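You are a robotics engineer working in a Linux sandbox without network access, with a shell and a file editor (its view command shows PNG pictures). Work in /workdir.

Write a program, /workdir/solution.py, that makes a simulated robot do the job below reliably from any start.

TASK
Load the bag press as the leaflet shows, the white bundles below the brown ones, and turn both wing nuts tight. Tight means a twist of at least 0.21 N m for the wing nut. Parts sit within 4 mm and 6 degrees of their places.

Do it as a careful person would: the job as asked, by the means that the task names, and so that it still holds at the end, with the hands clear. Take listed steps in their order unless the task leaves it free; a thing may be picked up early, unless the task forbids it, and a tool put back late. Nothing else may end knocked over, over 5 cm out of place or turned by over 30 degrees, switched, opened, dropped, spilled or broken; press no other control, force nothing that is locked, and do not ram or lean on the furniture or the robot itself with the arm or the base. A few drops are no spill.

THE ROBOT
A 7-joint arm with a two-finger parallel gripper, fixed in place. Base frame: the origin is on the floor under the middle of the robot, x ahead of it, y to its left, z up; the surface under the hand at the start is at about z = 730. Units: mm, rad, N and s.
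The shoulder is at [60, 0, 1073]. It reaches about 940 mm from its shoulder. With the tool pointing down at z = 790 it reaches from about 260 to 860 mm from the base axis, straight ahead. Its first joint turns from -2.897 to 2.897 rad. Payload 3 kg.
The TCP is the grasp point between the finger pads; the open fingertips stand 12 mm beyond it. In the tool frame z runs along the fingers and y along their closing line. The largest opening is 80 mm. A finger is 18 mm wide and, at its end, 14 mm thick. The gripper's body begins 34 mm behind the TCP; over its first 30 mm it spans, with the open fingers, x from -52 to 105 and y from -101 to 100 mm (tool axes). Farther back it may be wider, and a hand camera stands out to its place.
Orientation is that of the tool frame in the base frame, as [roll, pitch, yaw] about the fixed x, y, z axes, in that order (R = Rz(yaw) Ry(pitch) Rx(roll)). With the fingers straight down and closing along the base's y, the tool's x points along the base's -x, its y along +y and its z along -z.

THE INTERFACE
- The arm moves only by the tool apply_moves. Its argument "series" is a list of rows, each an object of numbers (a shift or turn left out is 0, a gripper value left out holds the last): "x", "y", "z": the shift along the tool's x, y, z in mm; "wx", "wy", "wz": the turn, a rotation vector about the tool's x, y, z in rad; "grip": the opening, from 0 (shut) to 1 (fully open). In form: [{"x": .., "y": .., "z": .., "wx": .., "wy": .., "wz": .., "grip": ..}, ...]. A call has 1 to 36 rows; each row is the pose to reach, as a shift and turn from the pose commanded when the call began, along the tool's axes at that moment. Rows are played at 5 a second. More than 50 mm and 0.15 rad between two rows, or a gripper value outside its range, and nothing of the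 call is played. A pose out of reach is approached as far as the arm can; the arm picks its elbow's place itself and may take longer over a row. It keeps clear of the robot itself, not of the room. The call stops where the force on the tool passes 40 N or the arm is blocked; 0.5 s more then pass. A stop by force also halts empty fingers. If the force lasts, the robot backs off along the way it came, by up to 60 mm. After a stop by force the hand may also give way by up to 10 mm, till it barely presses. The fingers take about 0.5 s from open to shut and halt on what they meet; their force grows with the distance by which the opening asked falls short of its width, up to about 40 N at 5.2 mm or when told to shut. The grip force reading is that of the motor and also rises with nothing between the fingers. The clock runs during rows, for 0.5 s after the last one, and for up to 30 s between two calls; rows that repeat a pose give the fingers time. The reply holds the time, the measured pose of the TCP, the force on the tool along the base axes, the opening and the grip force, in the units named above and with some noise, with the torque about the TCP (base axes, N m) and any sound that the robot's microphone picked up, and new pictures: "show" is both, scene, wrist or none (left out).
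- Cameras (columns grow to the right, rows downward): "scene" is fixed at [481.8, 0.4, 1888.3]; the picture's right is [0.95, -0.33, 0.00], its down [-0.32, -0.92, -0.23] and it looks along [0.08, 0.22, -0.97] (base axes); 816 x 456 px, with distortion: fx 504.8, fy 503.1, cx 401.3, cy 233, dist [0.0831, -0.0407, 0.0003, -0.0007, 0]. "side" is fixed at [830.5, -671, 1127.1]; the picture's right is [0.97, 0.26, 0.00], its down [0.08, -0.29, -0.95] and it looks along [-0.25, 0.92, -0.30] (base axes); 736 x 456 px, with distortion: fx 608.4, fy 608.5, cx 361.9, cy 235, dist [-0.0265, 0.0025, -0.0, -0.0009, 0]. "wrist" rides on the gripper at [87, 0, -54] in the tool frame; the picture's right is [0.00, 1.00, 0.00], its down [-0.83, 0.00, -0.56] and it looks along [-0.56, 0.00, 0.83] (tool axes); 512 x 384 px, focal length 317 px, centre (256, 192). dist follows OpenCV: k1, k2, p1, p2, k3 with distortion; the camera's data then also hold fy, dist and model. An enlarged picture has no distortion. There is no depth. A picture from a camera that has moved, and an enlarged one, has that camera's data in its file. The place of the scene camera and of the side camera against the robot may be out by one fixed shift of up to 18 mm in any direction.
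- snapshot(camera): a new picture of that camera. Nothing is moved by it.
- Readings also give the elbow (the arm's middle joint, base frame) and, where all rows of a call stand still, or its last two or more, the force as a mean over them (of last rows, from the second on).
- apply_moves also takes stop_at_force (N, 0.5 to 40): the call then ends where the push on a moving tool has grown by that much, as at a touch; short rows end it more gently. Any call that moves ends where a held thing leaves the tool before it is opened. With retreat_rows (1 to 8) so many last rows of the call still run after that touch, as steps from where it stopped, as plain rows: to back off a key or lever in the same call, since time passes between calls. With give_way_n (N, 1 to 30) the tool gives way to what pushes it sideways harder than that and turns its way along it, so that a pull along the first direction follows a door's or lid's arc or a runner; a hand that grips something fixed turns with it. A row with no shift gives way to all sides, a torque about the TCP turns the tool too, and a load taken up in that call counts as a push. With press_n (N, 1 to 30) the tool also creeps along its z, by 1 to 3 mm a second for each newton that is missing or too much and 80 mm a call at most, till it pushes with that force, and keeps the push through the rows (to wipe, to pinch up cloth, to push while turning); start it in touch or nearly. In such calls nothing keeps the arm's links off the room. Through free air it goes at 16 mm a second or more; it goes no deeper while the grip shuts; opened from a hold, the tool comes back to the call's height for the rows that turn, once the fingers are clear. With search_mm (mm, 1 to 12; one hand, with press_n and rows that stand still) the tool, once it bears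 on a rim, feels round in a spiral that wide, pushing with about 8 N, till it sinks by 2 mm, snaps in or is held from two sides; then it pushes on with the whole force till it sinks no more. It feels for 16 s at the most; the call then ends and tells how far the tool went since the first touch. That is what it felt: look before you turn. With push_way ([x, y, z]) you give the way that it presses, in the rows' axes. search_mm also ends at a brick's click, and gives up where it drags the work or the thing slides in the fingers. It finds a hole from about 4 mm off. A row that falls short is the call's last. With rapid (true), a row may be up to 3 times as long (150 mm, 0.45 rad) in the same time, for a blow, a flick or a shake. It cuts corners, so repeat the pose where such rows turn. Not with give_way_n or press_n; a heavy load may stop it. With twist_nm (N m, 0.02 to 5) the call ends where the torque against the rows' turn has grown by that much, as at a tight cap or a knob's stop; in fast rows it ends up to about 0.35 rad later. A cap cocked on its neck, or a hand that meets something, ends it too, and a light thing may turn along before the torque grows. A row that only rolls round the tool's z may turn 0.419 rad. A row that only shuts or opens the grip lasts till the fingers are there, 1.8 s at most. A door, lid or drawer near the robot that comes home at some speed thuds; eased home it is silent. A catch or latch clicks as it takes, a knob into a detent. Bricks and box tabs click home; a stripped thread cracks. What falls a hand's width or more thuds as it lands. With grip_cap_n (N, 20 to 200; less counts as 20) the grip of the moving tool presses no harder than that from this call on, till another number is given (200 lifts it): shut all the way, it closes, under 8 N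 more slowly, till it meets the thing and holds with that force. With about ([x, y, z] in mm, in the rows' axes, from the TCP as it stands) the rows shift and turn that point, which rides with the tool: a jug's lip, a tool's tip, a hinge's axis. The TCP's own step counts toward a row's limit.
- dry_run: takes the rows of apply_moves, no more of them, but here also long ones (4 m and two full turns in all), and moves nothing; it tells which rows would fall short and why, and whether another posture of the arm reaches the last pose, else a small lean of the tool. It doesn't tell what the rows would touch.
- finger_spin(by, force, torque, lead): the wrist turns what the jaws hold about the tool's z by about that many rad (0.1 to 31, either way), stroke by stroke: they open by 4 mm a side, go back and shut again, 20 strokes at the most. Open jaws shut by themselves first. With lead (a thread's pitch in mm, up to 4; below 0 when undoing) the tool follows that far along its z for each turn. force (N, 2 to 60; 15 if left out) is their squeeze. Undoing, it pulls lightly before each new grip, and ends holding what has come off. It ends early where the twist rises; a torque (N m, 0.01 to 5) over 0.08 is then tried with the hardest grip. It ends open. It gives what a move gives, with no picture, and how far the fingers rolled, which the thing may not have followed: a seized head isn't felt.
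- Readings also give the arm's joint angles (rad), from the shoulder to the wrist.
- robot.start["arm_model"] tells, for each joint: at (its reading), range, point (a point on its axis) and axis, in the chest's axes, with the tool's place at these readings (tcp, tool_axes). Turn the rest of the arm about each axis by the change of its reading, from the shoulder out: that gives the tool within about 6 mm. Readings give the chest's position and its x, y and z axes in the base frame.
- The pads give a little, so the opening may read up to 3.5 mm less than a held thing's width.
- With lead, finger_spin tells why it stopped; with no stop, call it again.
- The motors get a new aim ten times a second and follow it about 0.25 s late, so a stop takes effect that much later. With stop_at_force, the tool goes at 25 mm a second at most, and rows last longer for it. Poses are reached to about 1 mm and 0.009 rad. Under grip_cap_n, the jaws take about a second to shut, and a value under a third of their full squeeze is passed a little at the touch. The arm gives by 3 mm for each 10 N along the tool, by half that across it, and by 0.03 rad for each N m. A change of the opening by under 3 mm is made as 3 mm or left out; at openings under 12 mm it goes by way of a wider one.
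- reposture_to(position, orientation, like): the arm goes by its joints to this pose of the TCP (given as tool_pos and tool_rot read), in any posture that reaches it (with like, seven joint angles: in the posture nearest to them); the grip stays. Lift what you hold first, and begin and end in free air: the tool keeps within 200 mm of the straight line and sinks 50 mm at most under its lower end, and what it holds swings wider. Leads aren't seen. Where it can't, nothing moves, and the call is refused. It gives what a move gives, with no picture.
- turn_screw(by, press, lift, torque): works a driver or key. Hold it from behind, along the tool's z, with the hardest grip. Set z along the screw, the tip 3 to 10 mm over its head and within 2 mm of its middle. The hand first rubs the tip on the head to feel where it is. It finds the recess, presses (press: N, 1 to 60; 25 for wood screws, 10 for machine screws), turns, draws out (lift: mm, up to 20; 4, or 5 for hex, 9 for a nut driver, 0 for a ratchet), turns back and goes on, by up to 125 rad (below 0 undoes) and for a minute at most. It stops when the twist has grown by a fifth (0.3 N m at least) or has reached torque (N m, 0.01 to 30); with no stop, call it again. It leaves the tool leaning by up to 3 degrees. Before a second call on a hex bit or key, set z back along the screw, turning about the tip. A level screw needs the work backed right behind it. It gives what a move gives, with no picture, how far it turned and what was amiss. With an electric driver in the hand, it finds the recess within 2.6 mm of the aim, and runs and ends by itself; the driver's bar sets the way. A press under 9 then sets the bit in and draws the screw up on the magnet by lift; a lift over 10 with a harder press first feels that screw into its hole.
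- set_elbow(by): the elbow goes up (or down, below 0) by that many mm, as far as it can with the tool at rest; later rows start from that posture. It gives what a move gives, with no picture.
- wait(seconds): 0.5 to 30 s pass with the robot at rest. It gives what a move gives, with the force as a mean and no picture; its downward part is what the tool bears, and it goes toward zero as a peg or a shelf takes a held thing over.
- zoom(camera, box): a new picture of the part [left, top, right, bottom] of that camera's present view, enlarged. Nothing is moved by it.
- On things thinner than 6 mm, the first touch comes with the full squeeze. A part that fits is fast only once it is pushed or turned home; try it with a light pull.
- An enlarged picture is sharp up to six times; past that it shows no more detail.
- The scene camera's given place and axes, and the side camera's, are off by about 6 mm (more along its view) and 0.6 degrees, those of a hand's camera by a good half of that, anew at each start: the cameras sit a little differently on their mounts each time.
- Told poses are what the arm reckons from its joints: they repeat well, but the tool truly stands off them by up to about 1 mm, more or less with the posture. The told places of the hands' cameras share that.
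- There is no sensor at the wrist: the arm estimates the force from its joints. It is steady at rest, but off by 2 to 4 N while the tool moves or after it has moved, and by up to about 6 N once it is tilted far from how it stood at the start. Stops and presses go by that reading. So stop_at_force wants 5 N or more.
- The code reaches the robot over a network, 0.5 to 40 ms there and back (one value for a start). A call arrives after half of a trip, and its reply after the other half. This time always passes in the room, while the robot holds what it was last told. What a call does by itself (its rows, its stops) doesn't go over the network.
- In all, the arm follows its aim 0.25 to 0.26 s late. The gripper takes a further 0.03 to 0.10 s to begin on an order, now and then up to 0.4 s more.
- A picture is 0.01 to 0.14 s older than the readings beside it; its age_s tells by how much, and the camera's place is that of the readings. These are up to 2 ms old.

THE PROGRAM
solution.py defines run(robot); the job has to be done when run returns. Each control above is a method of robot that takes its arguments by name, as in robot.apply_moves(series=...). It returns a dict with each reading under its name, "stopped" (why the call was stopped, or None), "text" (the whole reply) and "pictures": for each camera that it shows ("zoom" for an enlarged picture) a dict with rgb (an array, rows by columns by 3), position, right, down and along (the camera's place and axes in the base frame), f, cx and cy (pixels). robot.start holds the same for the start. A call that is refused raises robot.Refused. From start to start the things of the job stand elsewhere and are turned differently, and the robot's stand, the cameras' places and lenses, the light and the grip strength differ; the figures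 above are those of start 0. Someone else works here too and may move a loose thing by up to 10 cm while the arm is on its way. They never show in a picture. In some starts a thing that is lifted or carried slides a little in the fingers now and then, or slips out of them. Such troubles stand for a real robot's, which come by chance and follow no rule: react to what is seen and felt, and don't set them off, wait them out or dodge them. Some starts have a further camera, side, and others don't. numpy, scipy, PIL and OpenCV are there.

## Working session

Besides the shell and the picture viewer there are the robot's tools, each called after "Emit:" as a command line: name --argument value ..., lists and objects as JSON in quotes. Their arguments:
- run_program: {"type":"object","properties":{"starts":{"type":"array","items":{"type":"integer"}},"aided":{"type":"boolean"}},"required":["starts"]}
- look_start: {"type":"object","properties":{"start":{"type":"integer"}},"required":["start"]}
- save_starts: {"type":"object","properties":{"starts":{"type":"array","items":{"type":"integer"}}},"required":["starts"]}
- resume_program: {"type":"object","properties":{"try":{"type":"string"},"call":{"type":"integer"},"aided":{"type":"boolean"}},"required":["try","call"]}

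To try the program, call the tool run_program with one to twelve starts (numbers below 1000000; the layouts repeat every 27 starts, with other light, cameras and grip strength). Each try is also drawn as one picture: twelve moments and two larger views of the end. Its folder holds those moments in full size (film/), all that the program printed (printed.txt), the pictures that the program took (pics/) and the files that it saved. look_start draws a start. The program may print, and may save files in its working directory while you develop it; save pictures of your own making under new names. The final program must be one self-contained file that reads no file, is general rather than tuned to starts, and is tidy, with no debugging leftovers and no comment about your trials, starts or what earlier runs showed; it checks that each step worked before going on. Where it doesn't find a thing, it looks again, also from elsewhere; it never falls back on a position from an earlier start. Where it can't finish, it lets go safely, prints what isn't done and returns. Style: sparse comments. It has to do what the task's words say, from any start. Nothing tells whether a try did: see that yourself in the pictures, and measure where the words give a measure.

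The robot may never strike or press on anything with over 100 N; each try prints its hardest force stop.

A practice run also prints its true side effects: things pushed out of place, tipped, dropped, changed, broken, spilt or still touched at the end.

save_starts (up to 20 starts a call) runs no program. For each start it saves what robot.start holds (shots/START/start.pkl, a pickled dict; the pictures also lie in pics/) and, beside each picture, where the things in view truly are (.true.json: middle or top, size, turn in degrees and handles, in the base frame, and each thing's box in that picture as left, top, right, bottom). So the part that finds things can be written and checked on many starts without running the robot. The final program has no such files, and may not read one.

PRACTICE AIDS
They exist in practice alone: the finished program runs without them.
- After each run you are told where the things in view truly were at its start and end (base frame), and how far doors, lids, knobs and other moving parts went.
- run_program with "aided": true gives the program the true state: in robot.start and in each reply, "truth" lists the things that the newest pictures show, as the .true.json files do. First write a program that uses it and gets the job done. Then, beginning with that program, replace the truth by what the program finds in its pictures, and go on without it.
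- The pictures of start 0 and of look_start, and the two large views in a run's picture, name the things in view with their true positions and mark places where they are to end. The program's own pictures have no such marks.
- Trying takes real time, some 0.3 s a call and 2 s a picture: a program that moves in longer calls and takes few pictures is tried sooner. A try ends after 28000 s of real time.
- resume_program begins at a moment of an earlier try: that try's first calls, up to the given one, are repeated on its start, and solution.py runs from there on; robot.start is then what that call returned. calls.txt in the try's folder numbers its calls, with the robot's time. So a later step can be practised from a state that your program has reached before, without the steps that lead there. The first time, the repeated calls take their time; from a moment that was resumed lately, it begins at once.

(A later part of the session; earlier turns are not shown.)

Emit:
run_program --starts '[47,28,30,52,53,54,55,56,57,58,59,74]'

```text
start 47: the program ran to its end; ended at 803 s after 554 calls; force stops 0; side effects: none; picture: runs/036_start47/film.png
truly, at the start (base frame, mm): press bed middle [414.0, 337.0, 801.0], turned -40.0 degrees; white bag bundle middle [157.0, 487.0, 738.0], turned 41.0 degrees; press board middle [549.0, 192.0, 735.0], turned 38.0 degrees; white bag bundle middle [338.0, 220.0, 738.0], turned -52.0 degrees; press board middle [632.0, 148.0, 735.0], turned 45.0 degrees; brown bag bundle middle [209.0, 417.0, 738.0], turned 51.0 degrees; press board middle [730.0, 110.0, 735.0], turned -142.0 degrees; brown bag bundle middle [56.0, 622.0, 738.0], turned 142.0 degrees; press beam middle [576.0, 440.0, 741.0], turned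 -46.0 degrees; washer middle [271.0, 585.0, 748.0], turned -39.0 degrees; washer middle [314.0, 551.0, 748.0], turned -39.0 degrees; wing nut middle [240.0, 637.0, 747.0], turned 31.0 degrees; wing nut middle [363.0, 634.0, 739.0], turned 7.0 degrees
truly, at the end (base frame, mm): press bed middle [413.0, 337.0, 801.0], turned -40.0 degrees; white bag bundle middle [157.0, 487.0, 738.0], turned 41.0 degrees; press board middle [549.0, 192.0, 735.0], turned 38.0 degrees; white bag bundle middle [415.0, 338.0, 752.0], turned -40.0 degrees; press board middle [414.0, 339.0, 765.0], turned 140.0 degrees; brown bag bundle middle [209.0, 417.0, 738.0], turned 51.0 degrees; press board middle [742.0, 97.0, 735.0], turned -145.0 degrees; brown bag bundle middle [56.0, 622.0, 738.0], turned 142.0 degrees; press beam middle [576.0, 440.0, 741.0], turned -46.0 degrees; washer middle [271.0, 585.0, 748.0], turned -39.0 degrees; washer middle [314.0, 551.0, 748.0], turned -39.0 degrees; wing nut middle [240.0, 637.0, 747.0], turned 31.0 degrees; wing nut middle [363.0, 634.0, 739.0], turned 7.0 degrees
Stopped at layer 2 (board): the board doesn't go down. Not done: layer 2 (board), layer 3 (white bundle), layer 4 (board), layer 5 (brown bundle), layer 6 (board), layer 7 (brown bundle), layer 8 (beam), washer 1, washer 2, wing nut 1, wing nut 2, tightening the wing nuts.
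calls 554 troubles: lay_slab the board doesn't go down | lay_slab the board doesn't go down | lay_slab the board doesn't go down | lay_slab the board doesn't go down | lay_slab the board doesn't go down | hold_over the board slipped out | lay_slab the board doesn't go down | lay_slab the board doesn't go down | lay_slab the board doesn't go down | lay_slab the board doesn't go down | lay_slab the board doesn't go down

start 28: the program ran to its end; ended at 1112 s after 697 calls; force stops 0; side effects: none; picture: runs/036_start28/film.png
truly, at the start (base frame, mm): press bed middle [725.0, -12.0, 801.0], turned -90.0 degrees; white bag bundle middle [663.0, 278.0, 738.0], turned -3.0 degrees; press board middle [682.0, -206.0, 735.0], turned -4.0 degrees; white bag bundle middle [562.0, -59.0, 738.0], turned -77.0 degrees; press board middle [733.0, -314.0, 735.0], turned 2.0 degrees; brown bag bundle middle [657.0, 188.0, 738.0], turned 2.0 degrees; press board middle [670.0, -470.0, 735.0], turned -19.0 degrees; brown bag bundle middle [624.0, 374.0, 738.0], turned 9.0 degrees; press beam middle [888.0, -7.0, 741.0], turned -64.0 degrees; washer middle [820.0, 255.0, 748.0], turned -81.0 degrees; washer middle [829.0, 201.0, 748.0], turned -81.0 degrees; wing nut middle [576.0, 505.0, 739.0], turned -51.0 degrees; wing nut middle [670.0, 507.0, 739.0], turned -16.0 degrees
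truly, at the end (base frame, mm): press bed middle [725.0, -13.0, 801.0], turned -90.0 degrees; white bag bundle middle [726.0, -12.0, 776.0], turned -90.0 degrees; press board middle [726.0, -13.0, 764.0], turned -90.0 degrees; white bag bundle middle [726.0, -14.0, 752.0], turned -90.0 degrees; press board middle [727.0, -12.0, 789.0], turned 90.0 degrees; brown bag bundle middle [727.0, -13.0, 802.0], turned -90.0 degrees; press board middle [727.0, -12.0, 815.0], turned -90.0 degrees; brown bag bundle middle [726.0, -13.0, 827.0], turned -90.0 degrees; press beam middle [727.0, -14.0, 846.0], turned -90.0 degrees; washer middle [726.0, 96.0, 859.0], turned -96.0 degrees; washer middle [725.0, -120.0, 859.0], turned -111.0 degrees; wing nut middle [726.0, 95.0, 874.0], turned -164.0 degrees; wing nut middle [725.0, -121.0, 874.0], turned 165.0 degrees
calls 697 troubles:

start 30: the program ran to its end; ended at 1260 s after 897 calls; force stops 0; side effects: none; picture: runs/036_start30/film.png
truly, at the start (base frame, mm): press bed middle [405.0, 423.0, 801.0], turned -41.0 degrees; white bag bundle middle [167.0, 577.0, 738.0], turned 48.0 degrees; press board middle [631.0, 364.0, 735.0], turned 46.0 degrees; white bag bundle middle [289.0, 379.0, 738.0], turned 131.0 degrees; press board middle [637.0, 245.0, 735.0], turned 50.0 degrees; brown bag bundle middle [252.0, 550.0, 738.0], turned 45.0 degrees; press board middle [746.0, 60.0, 735.0], turned -7.0 degrees; brown bag bundle middle [76.0, 757.0, 738.0], turned 119.0 degrees; press beam middle [531.0, 551.0, 741.0], turned 148.0 degrees; washer middle [319.0, 686.0, 748.0], turned -48.0 degrees; washer middle [356.0, 645.0, 748.0], turned -48.0 degrees; wing nut middle [455.0, 769.0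, 739.0], turned 169.0 degrees; wing nut middle [382.0, 800.0, 739.0], turned -84.0 degrees
truly, at the end (base frame, mm): press bed middle [405.0, 423.0, 801.0], turned -41.0 degrees; white bag bundle middle [406.0, 424.0, 776.0], turned -42.0 degrees; press board middle [406.0, 424.0, 789.0], turned 138.0 degrees; white bag bundle middle [406.0, 424.0, 751.0], turned 139.0 degrees; press board middle [406.0, 425.0, 764.0], turned 139.0 degrees; brown bag bundle middle [405.0, 424.0, 828.0], turned -42.0 degrees; press board middle [405.0, 425.0, 815.0], turned -42.0 degrees; brown bag bundle middle [405.0, 425.0, 802.0], turned 139.0 degrees; press beam middle [406.0, 423.0, 846.0], turned 139.0 degrees; washer middle [324.0, 496.0, 859.0], turned -63.0 degrees; washer middle [487.0, 352.0, 859.0], turned -79.0 degrees; wing nut middle [324.0, 495.0, 874.0], turned 72.0 degrees; wing nut middle [486.0, 352.0, 874.0], turned 109.0 degrees
calls 897 troubles: check the brown bundle isn't where it was | hold_over row 4: the held thing left the tool | take the grip missed the nut | set_down the nut slipped out | set_down row 3: the held thing left the tool

start 52: the program ran to its end; ended at 1789 s after 1082 calls; force stops 0; side effects: none; picture: runs/036_start52/film.png
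truly, at the start (base frame, mm): press bed middle [529.0, 331.0, 801.0], turned -50.0 degrees; white bag bundle middle [277.0, 469.0, 738.0], turned 47.0 degrees; press board middle [675.0, 180.0, 735.0], turned -128.0 degrees; white bag bundle middle [432.0, 233.0, 738.0], turned -35.0 degrees; press board middle [741.0, 58.0, 735.0], turned 67.0 degrees; brown bag bundle middle [364.0, 434.0, 738.0], turned 41.0 degrees; press board middle [906.0, -14.0, 735.0], turned -134.0 degrees; brown bag bundle middle [214.0, 570.0, 738.0], turned 31.0 degrees; press beam middle [637.0, 485.0, 741.0], turned 166.0 degrees; washer middle [397.0, 587.0, 748.0], turned -48.0 degrees; washer middle [434.0, 546.0, 748.0], turned -48.0 degrees; wing nut middle [541.0, 672.0, 739.0], turned 165.0 degrees; wing nut middle [463.0, 662.0, 739.0], turned 44.0 degrees; washer rest middle [384.0, 601.0, 738.0], turned -48.0 degrees
truly, at the end (base frame, mm): press bed middle [529.0, 331.0, 801.0], turned -50.0 degrees; white bag bundle middle [531.0, 332.0, 778.0], turned -51.0 degrees; press board middle [529.0, 331.0, 791.0], turned -51.0 degrees; white bag bundle middle [532.0, 333.0, 752.0], turned -50.0 degrees; press board middle [529.0, 332.0, 765.0], turned 130.0 degrees; brown bag bundle middle [407.0, 318.0, 770.0], turned -141.0 degrees; press board middle [529.0, 331.0, 817.0], turned -50.0 degrees; brown bag bundle middle [530.0, 331.0, 804.0], turned -51.0 degrees; press beam middle [637.0, 485.0, 741.0], turned 166.0 degrees; washer middle [397.0, 587.0, 748.0], turned -48.0 degrees; washer middle [434.0, 546.0, 748.0], turned -48.0 degrees; wing nut middle [541.0, 672.0, 739.0], turned 165.0 degrees; wing nut middle [463.0, 662.0, 739.0], turned 44.0 degrees
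solution.py:621: RuntimeWarning: overflow encountered in multiply
  return cv2.distanceTransform(np.uint8(mask), cv2.DIST_L2, 5) * self.grain
Stopped at layer 7 (brown bundle): no brown bundle is to be found. Not done: layer 7 (brown bundle), layer 8 (beam), washer 1, washer 2, wing nut 1, wing nut 2, tightening the wing nuts.
calls 1082 troubles: settle row 2: the held thing left the tool | hold_over the brown bundle slipped out | hold_over the board slipped out | hold_over the board slipped out | lay_slab no brown bundle is to be found | lay_slab no brown bundle is to be found | find_studs the studs aren't to be seen | lay_slab no brown bundle is to be found | find_studs the studs aren't to be seen | lay_slab no brown bundle is to be found | find_studs the studs aren't to be seen | lay_slab no brown bundle is to be found | find_studs th

start 53: the program ran to its end; ended at 1035 s after 689 calls; force stops 0; side effects: none; picture: runs/036_start53/film.png
truly, at the start (base frame, mm): press bed middle [456.0, 450.0, 801.0], turned 140.0 degrees; white bag bundle middle [182.0, 609.0, 738.0], turned 47.0 degrees; press board middle [552.0, 283.0, 735.0], turned 44.0 degrees; white bag bundle middle [340.0, 368.0, 738.0], turned -65.0 degrees; press board middle [644.0, 263.0, 735.0], turned 46.0 degrees; brown bag bundle middle [229.0, 498.0, 738.0], turned 47.0 degrees; press board middle [699.0, 112.0, 735.0], turned 60.0 degrees; brown bag bundle middle [64.0, 670.0, 738.0], turned 79.0 degrees; press beam middle [537.0, 542.0, 741.0], turned -39.0 degrees; washer middle [330.0, 662.0, 748.0], turned -56.0 degrees; washer middle [361.0, 616.0, 748.0], turned -56.0 degrees; wing nut middle [493.0, 767.0, 739.0], turned -27.0 degrees; wing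 nut middle [182.0, 777.0, 739.0], turned -61.0 degrees
truly, at the end (base frame, mm): press bed middle [456.0, 449.0, 801.0], turned 140.0 degrees; white bag bundle middle [456.0, 450.0, 776.0], turned -41.0 degrees; press board middle [458.0, 449.0, 764.0], turned -40.0 degrees; white bag bundle middle [456.0, 450.0, 752.0], turned -40.0 degrees; press board middle [456.0, 450.0, 789.0], turned 140.0 degrees; brown bag bundle middle [457.0, 451.0, 802.0], turned -41.0 degrees; press board middle [455.0, 450.0, 815.0], turned 140.0 degrees; brown bag bundle middle [456.0, 449.0, 827.0], turned -40.0 degrees; press beam middle [456.0, 450.0, 846.0], turned -40.0 degrees; washer middle [373.0, 519.0, 859.0], turned -67.0 degrees; washer middle [539.0, 380.0, 859.0], turned -89.0 degrees; wing nut middle [373.0, 519.0, 874.0], turned 0.0 degrees; wing nut middle [539.0, 379.0, 874.0], turned -151.0 degrees
solution.py:621: RuntimeWarning: overflow encountered in multiply
  return cv2.distanceTransform(np.uint8(mask), cv2.DIST_L2, 5) * self.grain
calls 689 troubles:

start 54: the program ran to its end; ended at 1404 s after 981 calls; force stops 0; side effects: none; picture: runs/036_start54/film.png
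truly, at the start (base frame, mm): press bed middle [448.0, 343.0, 801.0], turned -42.0 degrees; white bag bundle middle [210.0, 414.0, 738.0], turned -60.0 degrees; press board middle [599.0, 179.0, 735.0], turned 45.0 degrees; white bag bundle middle [403.0, 207.0, 738.0], turned 147.0 degrees; press board middle [676.0, 137.0, 735.0], turned 46.0 degrees; brown bag bundle middle [490.0, 693.0, 738.0], turned 166.0 degrees; press board middle [841.0, 8.0, 735.0], turned -173.0 degrees; brown bag bundle middle [121.0, 546.0, 738.0], turned 57.0 degrees; press beam middle [680.0, 422.0, 741.0], turned -56.0 degrees; washer middle [317.0, 605.0, 748.0], turned -40.0 degrees; washer middle [359.0, 570.0, 748.0], turned -40.0 degrees; wing nut middle [454.0, 500.0, 739.0], turned 19.0 degrees; wing nut middle [375.0, 798.0, 739.0], turned 161.0 degrees
truly, at the end (base frame, mm): press bed middle [448.0, 342.0, 801.0], turned -42.0 degrees; white bag bundle middle [449.0, 343.0, 776.0], turned -43.0 degrees; press board middle [449.0, 342.0, 789.0], turned 137.0 degrees; white bag bundle middle [448.0, 343.0, 751.0], turned 138.0 degrees; press board middle [449.0, 342.0, 815.0], turned 138.0 degrees; brown bag bundle middle [449.0, 343.0, 828.0], turned 138.0 degrees; press board middle [448.0, 343.0, 764.0], turned 138.0 degrees; brown bag bundle middle [449.0, 343.0, 802.0], turned -42.0 degrees; press beam middle [450.0, 342.0, 846.0], turned -42.0 degrees; washer middle [369.0, 415.0, 859.0], turned -54.0 degrees; washer middle [528.0, 270.0, 859.0], turned -70.0 degrees; wing nut middle [528.0, 269.0, 874.0], turned 99.0 degrees; wing nut middle [368.0, 415.0, 874.0], turned 60.0 degrees
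solution.py:621: RuntimeWarning: overflow encountered in multiply
  return cv2.distanceTransform(np.uint8(mask), cv2.DIST_L2, 5) * self.grain
calls 981 troubles: hold_over row 3: the held thing left the tool | hold_over the board slipped out | check the board isn't where it was | set_down something lies where the nut was to go | set_down the nut slipped out | set_down the nut slipped out

start 55: the program ran to its end; ended at 1258 s after 828 calls; force stops 0; side effects: none; picture: runs/036_start55/film.png
truly, at the start (base frame, mm): press bed middle [725.0, -12.0, 801.0], turned -90.0 degrees; white bag bundle middle [663.0, 278.0, 738.0], turned -3.0 degrees; press board middle [682.0, -206.0, 735.0], turned -4.0 degrees; white bag bundle middle [562.0, -59.0, 738.0], turned -77.0 degrees; press board middle [733.0, -314.0, 735.0], turned 2.0 degrees; brown bag bundle middle [657.0, 188.0, 738.0], turned 2.0 degrees; press board middle [670.0, -470.0, 735.0], turned -19.0 degrees; brown bag bundle middle [624.0, 374.0, 738.0], turned 9.0 degrees; press beam middle [888.0, -7.0, 741.0], turned -64.0 degrees; washer middle [820.0, 255.0, 748.0], turned -81.0 degrees; washer middle [829.0, 201.0, 748.0], turned -81.0 degrees; wing nut middle [576.0, 505.0, 739.0], turned -51.0 degrees; wing nut middle [670.0, 507.0, 739.0], turned -16.0 degrees
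truly, at the end (base frame, mm): press bed middle [726.0, -12.0, 801.0], turned -90.0 degrees; white bag bundle middle [727.0, -11.0, 776.0], turned -90.0 degrees; press board middle [727.0, -11.0, 764.0], turned -90.0 degrees; white bag bundle middle [726.0, -12.0, 752.0], turned -91.0 degrees; press board middle [726.0, -11.0, 789.0], turned 89.0 degrees; brown bag bundle middle [727.0, -12.0, 802.0], turned -90.0 degrees; press board middle [727.0, -13.0, 815.0], turned -90.0 degrees; brown bag bundle middle [727.0, -12.0, 827.0], turned -90.0 degrees; press beam middle [727.0, -13.0, 846.0], turned -90.0 degrees; washer middle [727.0, 97.0, 859.0], turned -97.0 degrees; washer middle [726.0, -120.0, 859.0], turned -111.0 degrees; wing nut middle [725.0, -120.0, 874.0], turned 155.0 degrees; wing nut middle [726.0, 96.0, 874.0], turned 147.0 degrees
calls 828 troubles: set_down the nut slipped out | set_down the nut slipped out

start 56: the program ran to its end; ended at 975 s after 668 calls; force stops 0; side effects: none; picture: runs/036_start56/film.png
truly, at the start (base frame, mm): press bed middle [459.0, 467.0, 801.0], turned -43.0 degrees; white bag bundle middle [135.0, 604.0, 738.0], turned 39.0 degrees; press board middle [597.0, 319.0, 735.0], turned 38.0 degrees; white bag bundle middle [334.0, 387.0, 738.0], turned -41.0 degrees; press board middle [637.0, 232.0, 735.0], turned 43.0 degrees; brown bag bundle middle [244.0, 578.0, 738.0], turned 54.0 degrees; press board middle [780.0, 108.0, 735.0], turned -107.0 degrees; brown bag bundle middle [27.0, 708.0, 738.0], turned -172.0 degrees; press beam middle [516.0, 577.0, 741.0], turned -51.0 degrees; washer middle [306.0, 725.0, 748.0], turned -43.0 degrees; washer middle [347.0, 688.0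, 748.0], turned -43.0 degrees; wing nut middle [154.0, 755.0, 739.0], turned 160.0 degrees; wing nut middle [413.0, 768.0, 739.0], turned -153.0 degrees
truly, at the end (base frame, mm): press bed middle [459.0, 467.0, 801.0], turned -43.0 degrees; white bag bundle middle [460.0, 467.0, 776.0], turned -43.0 degrees; press board middle [460.0, 467.0, 789.0], turned -43.0 degrees; white bag bundle middle [460.0, 467.0, 751.0], turned -43.0 degrees; press board middle [460.0, 468.0, 815.0], turned 137.0 degrees; brown bag bundle middle [460.0, 468.0, 802.0], turned -43.0 degrees; press board middle [460.0, 468.0, 764.0], turned -43.0 degrees; brown bag bundle middle [459.0, 468.0, 827.0], turned 137.0 degrees; press beam middle [461.0, 467.0, 846.0], turned -43.0 degrees; washer middle [381.0, 542.0, 859.0], turned -58.0 degrees; washer middle [539.0, 393.0, 859.0], turned -74.0 degrees; wing nut middle [381.0, 541.0, 874.0], turned 30.0 degrees; wing nut middle [538.0, 393.0, 874.0], turned -27.0 degrees
calls 668 troubles:

start 57: the program ran to its end; ended at 1094 s after 761 calls; force stops 0; side effects: none; picture: runs/036_start57/film.png
truly, at the start (base frame, mm): press bed middle [405.0, 423.0, 801.0], turned -41.0 degrees; white bag bundle middle [167.0, 577.0, 738.0], turned 48.0 degrees; press board middle [631.0, 364.0, 735.0], turned 46.0 degrees; white bag bundle middle [289.0, 379.0, 738.0], turned 131.0 degrees; press board middle [637.0, 245.0, 735.0], turned 50.0 degrees; brown bag bundle middle [252.0, 550.0, 738.0], turned 45.0 degrees; press board middle [746.0, 60.0, 735.0], turned -7.0 degrees; brown bag bundle middle [76.0, 757.0, 738.0], turned 119.0 degrees; press beam middle [531.0, 551.0, 741.0], turned 148.0 degrees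; washer middle [319.0, 686.0, 748.0], turned -48.0 degrees; washer middle [356.0, 645.0, 748.0], turned -48.0 degrees; wing nut middle [455.0, 769.0, 739.0], turned 169.0 degrees; wing nut middle [382.0, 800.0, 739.0], turned -84.0 degrees
truly, at the end (base frame, mm): press bed middle [405.0, 423.0, 801.0], turned -42.0 degrees; white bag bundle middle [405.0, 422.0, 776.0], turned -41.0 degrees; press board middle [404.0, 423.0, 789.0], turned 138.0 degrees; white bag bundle middle [407.0, 423.0, 751.0], turned 138.0 degrees; press board middle [404.0, 424.0, 764.0], turned 138.0 degrees; brown bag bundle middle [404.0, 423.0, 828.0], turned -41.0 degrees; press board middle [405.0, 422.0, 815.0], turned -42.0 degrees; brown bag bundle middle [405.0, 423.0, 802.0], turned 138.0 degrees; press beam middle [406.0, 422.0, 846.0], turned 138.0 degrees; washer middle [324.0, 494.0, 859.0], turned -64.0 degrees; washer middle [486.0, 350.0, 859.0], turned -79.0 degrees; wing nut middle [324.0, 494.0, 874.0], turned 131.0 degrees; wing nut middle [486.0, 351.0, 874.0], turned -144.0 degrees
calls 761 troubles: nut_on the arm fell short

start 58: the program ran to its end; ended at 1028 s after 728 calls; force stops 0; side effects: none; picture: runs/036_start58/film.png
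truly, at the start (base frame, mm): press bed middle [371.0, 371.0, 801.0], turned -45.0 degrees; white bag bundle middle [96.0, 529.0, 738.0], turned 51.0 degrees; press board middle [464.0, 191.0, 735.0], turned 45.0 degrees; white bag bundle middle [326.0, 237.0, 738.0], turned -79.0 degrees; press board middle [595.0, 179.0, 735.0], turned 40.0 degrees; brown bag bundle middle [185.0, 452.0, 738.0], turned 48.0 degrees; press board middle [638.0, 69.0, 735.0], turned -135.0 degrees; brown bag bundle middle [-49.0, 607.0, 738.0], turned -24.0 degrees; press beam middle [446.0, 575.0, 741.0], turned 128.0 degrees; washer middle [210.0, 631.0, 748.0], turned -49.0 degrees; washer middle [246.0, 589.0, 748.0], turned -49.0 degrees; wing nut middle [295.0, 745.0, 739.0], turned -12.0 degrees; wing nut middle [374.0, 507.0, 739.0], turned 158.0 degrees
truly, at the end (base frame, mm): press bed middle [371.0, 371.0, 801.0], turned -45.0 degrees; white bag bundle middle [371.0, 372.0, 776.0], turned -45.0 degrees; press board middle [372.0, 370.0, 764.0], turned -45.0 degrees; white bag bundle middle [371.0, 372.0, 751.0], turned -45.0 degrees; press board middle [371.0, 371.0, 789.0], turned 135.0 degrees; brown bag bundle middle [372.0, 371.0, 802.0], turned -46.0 degrees; press board middle [372.0, 371.0, 815.0], turned -45.0 degrees; brown bag bundle middle [371.0, 371.0, 827.0], turned -45.0 degrees; press beam middle [372.0, 370.0, 846.0], turned 135.0 degrees; washer middle [295.0, 447.0, 859.0], turned -66.0 degrees; washer middle [448.0, 294.0, 859.0], turned -94.0 degrees; wing nut middle [447.0, 294.0, 874.0], turned 37.0 degrees; wing nut middle [295.0, 447.0, 874.0], turned -5.0 degrees
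calls 728 troubles: hold_over row 4: the held thing left the tool

start 59: the program ran to its end; ended at 1082 s after 740 calls; force stops 0; side effects: none; picture: runs/036_start59/film.png
truly, at the start (base frame, mm): press bed middle [490.0, 360.0, 801.0], turned -66.0 degrees; white bag bundle middle [185.0, 488.0, 738.0], turned 40.0 degrees; press board middle [611.0, 177.0, 735.0], turned 47.0 degrees; white bag bundle middle [390.0, 244.0, 738.0], turned 132.0 degrees; press board middle [659.0, 110.0, 735.0], turned 46.0 degrees; brown bag bundle middle [255.0, 416.0, 738.0], turned 52.0 degrees; press board middle [807.0, 45.0, 735.0], turned 78.0 degrees; brown bag bundle middle [100.0, 591.0, 738.0], turned 100.0 degrees; press beam middle [691.0, 383.0, 741.0], turned 136.0 degrees; washer middle [346.0, 587.0, 748.0], turned -52.0 degrees; washer middle [381.0, 544.0, 748.0], turned -52.0 degrees; wing nut middle [509.0, 582.0, 739.0], turned -142.0 degrees; wing nut middle [569.0, 506.0, 739.0], turned 125.0 degrees
truly, at the end (base frame, mm): press bed middle [490.0, 359.0, 801.0], turned -66.0 degrees; white bag bundle middle [491.0, 360.0, 776.0], turned -66.0 degrees; press board middle [490.0, 361.0, 764.0], turned 114.0 degrees; white bag bundle middle [491.0, 359.0, 752.0], turned 114.0 degrees; press board middle [491.0, 360.0, 789.0], turned 114.0 degrees; brown bag bundle middle [490.0, 361.0, 802.0], turned -65.0 degrees; press board middle [491.0, 360.0, 815.0], turned 114.0 degrees; brown bag bundle middle [491.0, 361.0, 827.0], turned 115.0 degrees; press beam middle [491.0, 360.0, 846.0], turned 114.0 degrees; washer middle [446.0, 459.0, 859.0], turned -67.0 degrees; washer middle [535.0, 261.0, 859.0], turned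 -82.0 degrees; wing nut middle [534.0, 261.0, 874.0], turned 141.0 degrees; wing nut middle [446.0, 458.0, 874.0], turned 18.0 degrees
solution.py:621: RuntimeWarning: overflow encountered in multiply
  return cv2.distanceTransform(np.uint8(mask), cv2.DIST_L2, 5) * self.grain
calls 740 troubles:

start 74: the program ran to its end; ended at 1254 s after 900 calls; force stops 0; side effects: none; picture: runs/036_start74/film.png
truly, at the start (base frame, mm): press bed middle [414.0, 337.0, 801.0], turned -40.0 degrees; white bag bundle middle [158.0, 487.0, 738.0], turned 41.0 degrees; press board middle [549.0, 192.0, 735.0], turned 38.0 degrees; white bag bundle middle [338.0, 220.0, 738.0], turned -52.0 degrees; press board middle [632.0, 147.0, 735.0], turned 45.0 degrees; brown bag bundle middle [209.0, 417.0, 738.0], turned 51.0 degrees; press board middle [730.0, 109.0, 735.0], turned -142.0 degrees; brown bag bundle middle [56.0, 622.0, 738.0], turned 141.0 degrees; press beam middle [576.0, 440.0, 741.0], turned -46.0 degrees; washer middle [272.0, 585.0, 748.0], turned -39.0 degrees; washer middle [314.0, 550.0, 748.0], turned -39.0 degrees; wing nut middle [240.0, 637.0, 747.0], turned 31.0 degrees; wing nut middle [364.0, 633.0, 739.0], turned 7.0 degrees
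truly, at the end (base frame, mm): press bed middle [414.0, 337.0, 801.0], turned -39.0 degrees; white bag bundle middle [415.0, 336.0, 776.0], turned -40.0 degrees; press board middle [414.0, 338.0, 815.0], turned 141.0 degrees; white bag bundle middle [416.0, 337.0, 751.0], turned -40.0 degrees; press board middle [415.0, 337.0, 764.0], turned 141.0 degrees; brown bag bundle middle [414.0, 338.0, 802.0], turned -39.0 degrees; press board middle [414.0, 338.0, 789.0], turned -39.0 degrees; brown bag bundle middle [413.0, 338.0, 827.0], turned 140.0 degrees; press beam middle [414.0, 338.0, 846.0], turned -40.0 degrees; washer middle [498.0, 269.0, 859.0], turned -70.0 degrees; washer middle [331.0, 406.0, 859.0], turned -95.0 degrees; wing nut middle [330.0, 405.0, 874.0], turned 179.0 degrees; wing nut middle [497.0, 268.0, 874.0], turned -14.0 degrees
solution.py:621: RuntimeWarning: overflow encountered in multiply
  return cv2.distanceTransform(np.uint8(mask), cv2.DIST_L2, 5) * self.grain
calls 900 troubles: hold_over the brown bundle slipped out | put_washer the washer doesn't go down | hold_over row 5: the held thing left the tool | hold_over the washer slipped out | hold_over the nut slipped out | hold_over row 1: the held thing left the tool
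```

```bash
cd /workdir && cat dev/lg && cat dev/trace.py && dev/lg 036_start47 '.' 170 | sed -n 1,400p | grep -n -i -E "lay_slab|slab_laid|top_slab|find_studs|in_hand|trouble|!|put_down|hold_over|find_bed" | head -70
```

```text
#!/bin/bash
# lg RUN_START [pattern]
f=$(ls -d /workdir/runs/$1*/log.txt | head -1)
grep -v -e '^ *pic #' -e 'key joints' -e 'key mean' -e 'key stops so' -e 'reposture #' $f | sed 's/^ *//; s/ -> None//; s#/0.0/0.0>#>#g' | grep -E "${2:-.}" | cut -c1-${3:-170}


# ======== dev trace
import traceback as _tb, time as _time, pickle as _pickle
_LOG=open('log.txt','w'); _D=[0]; _N=[0]; _P=[0]; _JOB=[None]; _TRUTH=[None]
def _f(x):
    if isinstance(x,Pose):
        e=Rotation.from_matrix(x.R)
        if x.R[2,2]<-.5: s='h%.1f/%.1f'%(math.degrees(x.yaw),math.degrees(math.asin(x.R[2,0])))
        else: s='%.1f/%.1f/%.1f'%tuple(e.as_euler('ZYX',degrees=True))
        return '<%.1f %.1f %.1f %s>'%(*x.p,s)
    if isinstance(x,Thing): return '%s%s%.2f'%(x.kind,_f(x.pose),x.score)
    if isinstance(x,Grasp): return 'G%s%d'%(_f(x.tool),x.opening)
    if isinstance(x,np.ndarray): return str(np.round(x,1).tolist()) if x.size<8 else 'arr'
    if isinstance(x,(list,tuple)): return '['+' '.join(_f(y) for y in x[:4])+(' +%d'%(len(x)-4) if len(x)>4 else '')+']'
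    if isinstance(x,(float,np.floating)): return '%.2f'%x
    if isinstance(x,(str,int,bool,np.bool_)) or x is None: return str(x)
    return '.'
def say(*a): _LOG.write('  '*_D[0]+' '.join(x if isinstance(x,str) else _f(x) for x in a)+'\n'); _LOG.flush()
def _wrap(owner,name,deep=True,after=None):
    fn=getattr(owner,name) if owner else globals()[name]
    def w(*a,**k):
        b=a[1:] if owner else a
        if deep: say('>',name,*b,'#%d'%_N[0]); _D[0]+=1
        try: r=fn(*a,**k)
        except Trouble as e:
            if deep: _D[0]-=1
            if not getattr(e,'said',0): say('!!',name,str(e)); e.said=1
            raise
        if deep: _D[0]-=1
        if not deep: say('=',name,*b,'->',r,*(after(a[0]) if after else ()))
        elif r is not None or after: say('<',name,r,*(after(a[0]) if after else ()))
        return r
    if owner: setattr(owner,name,w)
    else: globals()[name]=w
for _n in 'lay_slab slab_laid put_washer put_nut start_nut raise_nut stand_nut screw tighten recover pick hold_over'.split():
    if hasattr(Job,_n): _wrap(Job,_n)
for _n in 'take set_down drag'.split(): _wrap(Hand,_n)
for _n in 'get_bearings measure_slab measure_metal check'.split(): _wrap(Eyes,_n)
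for _n in 'top_slab nut_on slabs_in washer_on identify stud_tip'.split(): _wrap(Eyes,_n,False)
_wrap(Eyes,'adjust',False,lambda s:(s.room.bed,s.wrist.mount,s.wrist.base))
_wrap(Eyes,'register',False,lambda s:(s.scene.base,))
_wrap(Eyes,'look_around',False,lambda s:tuple(s.room.of('metal')))
_ih=Eyes.in_hand
def _ih2(s):
    a=s.hand.held.pose; r=_ih(s); say('= in_hand',s.hand.held.kind,s.hand.held.pose.p-a.p,np.degrees(turn_between(a.R,s.hand.held.pose.R)),r); return r
Eyes.in_hand=_ih2
def _after(name,who,show):
    fn=globals()[name]
    def w(*a):
        import sys
        r=fn(*a)
        if sys._getframe(1).f_code.co_name in who: say('.',name,show(r))
        return r
    globals()[name]=w
_after('fit_stud',['stud_tip'],lambda r:r[1]); _after('fit_washer',['washer_on','identify'],lambda r:r); _after('fit_nut',['identify'],lambda r:r); _after('best_fit',['nut_on'],lambda r:r); _after('greyness',['nut_on','<listcomp>','identify'],lambda r:r)
_pl=Arm.play
def _pl2(s,*a,**k):
    import sys
    r=_pl(s,*a,**k)
    if sys._getframe(1).f_code.co_name=='start_nut': say('= pull',*_st(s))
    return r
Arm.play=_pl2
_wrap(Eyes,'find_bed',False,lambda s:(s.room.bed,))
_wrap(Eyes,'find_studs',False,lambda s:(s.room.bed,))
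_wrap(Eyes,'read_scene',False,lambda s:tuple(s.room.things))
_st=lambda s:(s.pose,'F',np.array(s.reply['force']),'T',s.reply['ft_torque'][2],'op',s.opening,str(s.reply['stopped'] or '')[15:45])
for _n in 'lower roll grip'.split(): _wrap(Arm,_n,False,_st)
_wrap(Arm,'settle',False,lambda s:(s.pose,))
_wrap(Planner,'drag',False)
_fp=fit_pose
def fit_pose(views,outline,guess,spread,reaches):
    r=_fp(views,outline,guess,spread,reaches)
    import sys
    if sys._getframe(1).f_code.co_name=='check' or sys._getframe(2).f_code.co_name=='check': say('fit',guess.inverse()@r[0],r[1])
    return r
_NAME={'press bed':'bed','white bag bundle':'white bundle','brown bag bundle':'brown bundle','press board':'board','press beam':'beam','wing nut':'nut'}
class _Robot:
    def __init__(s,r): s._r=r; s.start=r.start; s.Refused=r.Refused
    def __getattr__(s,n):
        fn=getattr(s._r,n)
        def w(**k):
            o=fn(**k); _N[0]+=1
            if n in('snapshot','zoom'):
                say('pic #%d %s'%(_N[0],k['camera']))
                j=_JOB[0]; T=o.get('truth')
                import sys
                if T and sys._getframe(3).f_code.co_name=='nut_on':
                    m=j.arm.pose.p
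                    say('  truth stud',*[np.array(min((t for t in T if t['name']==x),key=lambda t:length(np.array(t['centre'])-m),default={'centre':[0]})['centre']) for x in('wing nut','washer')])
                if T and j and j.hand.held:
                    mine=j.arm.pose@j.hand.held.pose; m=middle_of(Thing(j.hand.held.kind,mine))
                    t=min(T,key=lambda t:length(np.array(t['centre'])-m)); say('  truth held',t['name'],(np.array(t['centre'])-m)@j.arm.pose.R,wrap(t['yaw']-math.degrees(mine.yaw),180),t['tilt'])
            if n=='reposture_to': say('reposture #%d'%_N[0])
            if o.get('stopped') and not(k.get('stop_at_force') or k.get('twist_nm')): say('STOP #%d'%_N[0],str(o['stopped']))
            for key in set(o)-set(s.start)-{'truth','mean force','stops so far','stops so far 1',*[x for x in o if x.startswith(('stopped','stops so'))],"joints allow a turn about the tool's z of"}:
                if n=='apply_moves': say('key',key,str(o[key])[:80])
            return o
        return w
_init=Job.__init__
def _i(s,r): _init(s,r); _JOB[0]=s
Job.__init__=_i
_run=run
def run(robot):
    t=_time.process_time()
    try: _run(_Robot(robot))
    except Exception: say(_tb.format_exc()); print(_tb.format_exc()[-600:])
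    say('END calls',_N[0],'cpu',_time.process_time()-t,'time',_JOB[0].arm.reply['time_s'])
    print('calls',_N[0],'troubles:',' | '.join(l.strip()[3:].replace('stopped in row','row').split(';')[0][:60] for l in open('log.txt') if l.strip().startswith('!!'))[:500])
    if 'truth' in robot.start:
        T=robot.snapshot(camera='scene')['truth']; b=[t for t in T if t['name']=='press bed']
        if b:
            B=Pose(at_height(b[0]['centre'],0),yawed(radians(b[0]['yaw'])))
            say('FINAL',' '.join('%s(%.0f,%.0f,%.0f,%.0f)'%(_NAME.get(t['name'],t['name'])[:3],*B.local(t['centre']),wrap(t['yaw']-b[0]['yaw'],180)*(t['size'][0]>100)) for t in sorted(T,key=lambda t:t['centre'][2]) if t['name'] not in('press bed','washer rest','leaflet')))
_dr=Planner.drag
def _dr2(s,slab):
    r=_dr(s,slab)
    if r is None:
        say('room',*s.room.things)
        _pickle.dump(([(t.kind,t.pose.p,t.pose.R,t.score) for t in s.room.things],s.room.area,s.room.bed.p,s.room.bed.R,len(s.room.parts)),open('room%d.pkl'%_N[0],'wb'))
    return r
Planner.drag=_dr2
11:> lay_slab white bundle #34
22:> hold_over [<414.0 336.8 744.0 140.5> <414.0 336.8 744.0 -39.5>] 4 #44
24:< hold_over <427.2 325.9 757.2 h140.4/0.0>
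27:> slab_laid white bundle #52
32:= find_studs <413.9 337.4 730.0 140.4>
33:= top_slab white bundle -> white bundle<412.3 338.6 743.9 139.9>0.66
34:< slab_laid True
35:> lay_slab board #61
46:> hold_over [<413.9 337.4 760.0 140.4> <413.9 337.4 760.0 -39.6>] 4 #72
47:= in_hand board [0.0, 0.0, 4.2] [-0.0, -1.6, 0.5] 0.95
49:< hold_over <398.2 350.3 776.9 h-39.4/1.3>
51:!! lay_slab the board doesn't go down
58:> slab_laid board #87
63:= find_studs <414.1 336.5 730.0 140.5>
64:= top_slab board -> board<441.6 319.6 760.1 139.8>0.22
65:< slab_laid False
66:> lay_slab board #95
79:> hold_over [<414.1 336.5 760.0 140.5> <414.1 336.5 760.0 -39.5>] 4 #111
80:= in_hand board [0.0, 0.2, 0.8] [-0.0, 1.0, 0.2] 0.99
82:< hold_over <399.2 349.0 774.2 h-39.2/-1.2>
84:!! lay_slab the board doesn't go down
91:> slab_laid board #129
96:= find_studs <414.3 336.6 730.0 140.4>
97:= top_slab board -> board<441.7 319.5 760.1 139.8>0.19
98:< slab_laid False
99:> lay_slab board #137
112:> hold_over [<414.3 336.6 760.0 140.4> <414.3 336.6 760.0 -39.6>] 4 #152
113:= in_hand board [0.0, 0.3, 0.8] [0.0, 1.0, 0.1] 0.97
115:< hold_over <399.1 349.5 774.6 h-39.6/-1.1>
118:> slab_laid board #164
123:= find_studs <414.1 336.4 730.0 140.4>
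124:= top_slab board -> board<416.6 336.4 759.6 140.5>0.38
125:< slab_laid False
126:> lay_slab board #171
139:> hold_over [<414.1 336.4 760.0 140.4> <414.1 336.4 760.0 -39.6>] 4 #187
140:= in_hand board [-0.0, 0.1, 0.9] [-0.0, 1.1, 0.1] 0.96
142:< hold_over <399.1 349.0 775.0 h-39.3/-0.8>
144:!! lay_slab the board doesn't go down
151:> slab_laid board #205
156:= find_studs <414.1 336.6 730.0 140.5>
157:= top_slab board -> board<419.0 334.6 759.5 140.5>0.48
158:< slab_laid False
159:> lay_slab board #215
172:> hold_over [<414.1 336.6 760.0 140.5> <414.1 336.6 760.0 -39.5>] 4 #229
173:= in_hand board [0.0, 0.2, 0.9] [0.0, 1.0, 0.3] 0.97
175:< hold_over <399.0 349.4 774.3 h-39.3/-1.0>
177:!! lay_slab the board doesn't go down
184:> slab_laid board #250
189:= find_studs <414.1 336.5 730.0 140.5>
190:= top_slab board -> board<416.9 336.8 759.6 140.4>0.38
191:< slab_laid False
192:> lay_slab board #260
205:> hold_over [<414.1 336.5 760.0 140.5> <414.1 336.5 760.0 -39.5>] 4 #275
206:= in_hand board [-0.0, -0.2, 0.9] [0.0, 0.9, 0.3] 0.98
208:< hold_over <398.3 349.4 774.8 h-39.5/-0.6>
210:!! lay_slab the board doesn't go down
217:> slab_laid board #296
222:= find_studs <414.1 336.7 730.0 140.4>
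223:= top_slab board -> board<417.2 336.8 759.6 140.3>0.40
224:< slab_laid False
225:> lay_slab board #305
238:> hold_over [<414.1 336.7 760.0 140.4> <414.1 336.7 760.0 -39.6>] 4 #320
240:!! hold_over the board slipped out
243:> slab_laid board #323
248:= find_studs <414.2 336.6 730.0 140.4>
249:= top_slab board -> board<419.2 334.9 759.6 140.4>0.43
250:< slab_laid False
251:> lay_slab board #334
264:> hold_over [<414.2 336.6 760.0 140.4> <414.2 336.6 760.0 -39.6>] 4 #349
265:= in_hand board [0.0, 0.1, 0.9] [0.0, 0.9, 0.2] 0.99
```

View /workdir/runs/036_start47/film.png

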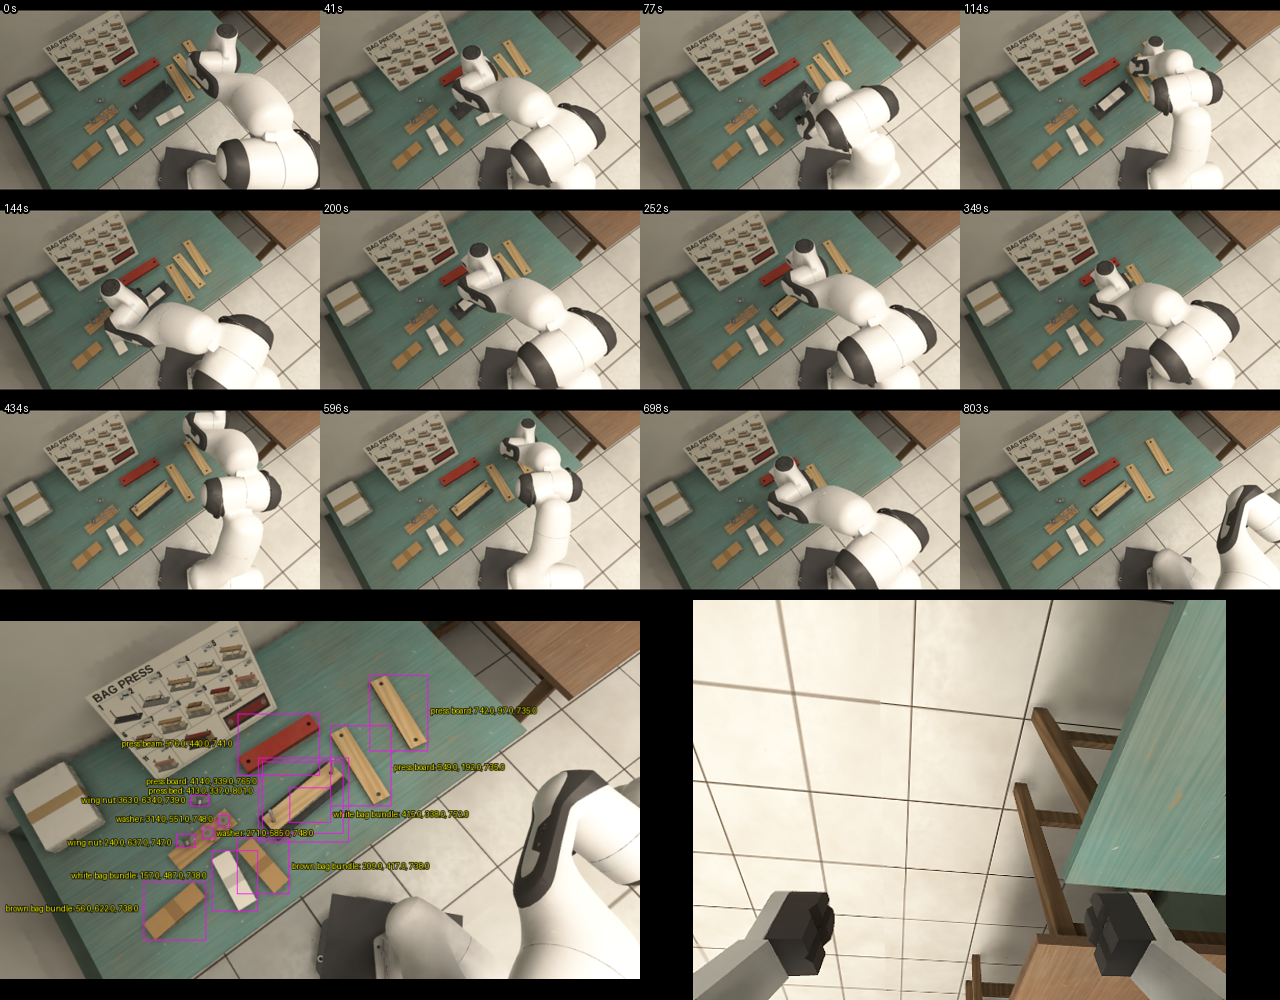

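```bash
cd /workdir && dev/lg 036_start47 '.' 190 | sed -n '1,10p;35,57p;79,90p;112,125p'; grep -n -B3 "top_slab board" runs/036_start47/log.txt | grep "pic #" | head -12
```

```text
> get_bearings #0
= read_scene . leaflet<572.9 618.7 730.0 -45.1>0.98 brown bundle<72.9 630.9 730.0 141.2>0.90 white bundle<173.1 493.5 730.0 39.8>0.86 brown bundle<225.6 422.7 730.0 51.1>0.86 white bundle<35
= adjust [[0 .] [0 .]] 12 -> 0.00 <413.5 335.0 730.0 140.1> <-0.4 -0.5 -2.1 0.1/0.0/-0.0> <0.0 0.0 0.0 0.0>
= adjust [[0 .] [0 .] [-1 .] [-1 .] +6] 12 -> 0.56 <413.9 336.7 730.0 140.4> <-0.5 2.5 0.8 -0.1/0.1/0.5> <-0.9 -0.2 -0.1 0.0>
= adjust [[0 .] [0 .] [-1 .] [-1 .] +6] 3 -> 0.55 <413.9 336.7 730.0 140.4> <-0.6 2.6 1.0 -0.1/0.1/0.5> <-0.9 -0.2 -0.1 0.0>
= adjust [[0 .] [0 .] [-1 .] [-1 .] +6] 2 -> 0.51 <414.0 336.8 730.0 140.5> <-0.3 3.0 0.9 0.1/-0.0/0.7> <-0.9 -0.2 -0.1 0.0>
= slabs_in . [414.0, 336.8, 730.0] -> [beam<571.1 432.5 730.0 133.9>0.61]
= slabs_in . [414.0, 336.8, 730.0] -> [white bundle<342.8 226.9 730.0 126.8>0.80 board<550.0 194.4 730.0 37.0>0.83 brown bundle<216.7 421.7 730.0 51.3>0.68 white bundle<165.5 491.3 730.0 41.
= register . [[[432.5, 341.4, 730.0] [414.0, 336.8, 730.0]] [[596.3, 445.8, 730.0] [571.1, 432.5, 730.0]] [[355.3, 223.9, 730.0] [342.8, 226.9, 730.0]] [[568.5, 194.8, 730.0] [550.0, 194.4, 
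= read_scene . leaflet<550.9 608.7 730.0 -45.1>0.97 white bundle<338.4 225.1 730.0 126.6>0.97 white bundle<165.8 489.8 730.0 39.5>0.97 brown bundle<216.5 419.6 730.0 51.1>0.95 brown bundle<6
> lay_slab board #61
> measure_slab board<625.7 149.5 730.0 43.9>0.90 #61
= slabs_in . [625.7, 149.5, 730.0] -> [board<726.1 104.2 730.0 37.8>0.77 board<631.4 144.6 730.0 44.2>0.78]
< measure_slab board<631.4 144.6 730.0 44.2>0.78
> pick board<631.4 144.6 730.0 44.2>0.78 G<645.8 158.5 743.5 h-135.8/0.0>68 #63
= settle <645.8 158.5 785.5 h-135.8/0.0> <645.6 158.7 785.4 h-135.6/-0.3>
> check board<631.4 144.6 730.0 44.2>0.78 #69
fit <-0.2 1.3 -0.2 -0.0> 0.94
> take board<631.4 144.6 730.0 44.2>0.78 G<645.8 158.5 743.5 h-135.8/0.0>68 #70
= lower 743.50 8 -> True <645.6 158.4 743.4 h-135.6/-0.3> F [0.7, 0.3, 0.3] T 0.23 op 68.20 
= grip 0 -> 55.60 <645.7 158.2 743.3 h-136.1/-0.3> F [1.4, 0.1, 0.6] T 0.19 op 55.60 
> hold_over [<413.9 337.4 760.0 140.4> <413.9 337.4 760.0 -39.6>] 4 #72
= in_hand board [0.0, 0.0, 4.2] [-0.0, -1.6, 0.5] 0.95
= settle <398.2 350.3 892.9 h-39.4/1.3> <398.1 350.3 892.8 h-39.3/1.4>
< hold_over <398.2 350.3 776.9 h-39.4/1.3>
= lower 774.94 8 -> False <398.3 350.5 888.2 h-39.4/1.7> F [-0.4, -1.3, 2.4] T 0.12 op 55.60 1: the force on the tool chang
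!! lay_slab the board doesn't go down
> recover #79
> set_down <645.8 158.5 743.5 h-135.8/0.0> #79
= lower 743.50 7 -> False <645.5 159.0 745.7 h-135.5/0.5> F [-1.6, -0.2, 2.0] T 0.24 op 55.60 3: the force on the tool chang
= grip 69.60 -> 69.60 <645.5 159.0 745.7 h-135.5/0.5> F [-1.4, 0.1, 1.9] T 0.23 op 69.60 
< set_down board<631.2 145.0 728.5 44.3/-0.8/0.0>1.00
= grip 80 -> 80.10 <646.8 160.0 925.2 h-135.5/0.4> F [-0.1, 0.9, 0.5] T -0.06 op 80.10 
> hold_over [<414.1 336.5 760.0 140.5> <414.1 336.5 760.0 -39.5>] 4 #111
= in_hand board [0.0, 0.2, 0.8] [-0.0, 1.0, 0.2] 0.99
= settle <399.2 349.0 890.2 h-39.2/-1.2> <399.1 349.0 890.4 h-39.2/-1.0>
< hold_over <399.2 349.0 774.2 h-39.2/-1.2>
= lower 772.21 8 -> False <399.4 349.2 885.5 h-39.2/-0.8> F [-0.3, 0.5, 1.4] T 0.25 op 55.60 1: the force on the tool chang
!! lay_slab the board doesn't go down
> recover #121
> set_down <643.9 154.8 743.5 h-135.8/0.0> #121
= lower 743.50 7 -> True <644.7 155.1 743.7 h-135.6/-0.4> F [-0.5, -0.5, 0.7] T -0.04 op 55.60 
= grip 69.60 -> 69.60 <644.7 155.2 743.7 h-135.6/0.1> F [-0.3, -0.4, 0.0] T 0.00 op 69.60 
< set_down board<630.5 141.5 729.9 44.0/1.3/-0.3>1.00
= grip 80 -> 80.10 <644.1 155.1 924.5 h-135.6/0.1> F [-0.1, -0.6, -0.8] T 0.04 op 80.10 
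> hold_over [<414.3 336.6 760.0 140.4> <414.3 336.6 760.0 -39.6>] 4 #152
= in_hand board [0.0, 0.3, 0.8] [0.0, 1.0, 0.1] 0.97
= settle <399.1 349.5 890.6 h-39.6/-1.1> <398.6 349.8 891.0 h-39.5/-1.0>
< hold_over <399.1 349.5 774.6 h-39.6/-1.1>
= lower 772.64 8 -> True <399.1 349.8 773.4 h-39.5/-0.7> F [0.3, -0.1, 2.9] T 0.18 op 55.60 
= grip 69.60 -> 69.60 <399.0 349.8 772.4 h-39.5/-0.8> F [0.7, -0.3, 0.6] T 0.19 op 69.60 
> slab_laid board #164
. fit_stud 0.93
= stud_tip -1 5.59 -> [497.3, 267.7, 872.0]
. fit_stud 0.89
= stud_tip 1 5.59 -> [331.0, 405.1, 872.0]
= find_studs <414.1 336.4 730.0 140.4>
= top_slab board -> board<416.6 336.4 759.6 140.5>0.38
< slab_laid False
99-  pic #95 wrist
145-  pic #137 wrist
182-  pic #171 wrist
230-  pic #215 wrist
277-  pic #260 wrist
323-  pic #305 wrist
360-  pic #334 wrist
406-  pic #379 wrist
453-  pic #422 wrist
500-  pic #463 wrist
548-  pic #510 wrist
596-  pic #550 wrist
```

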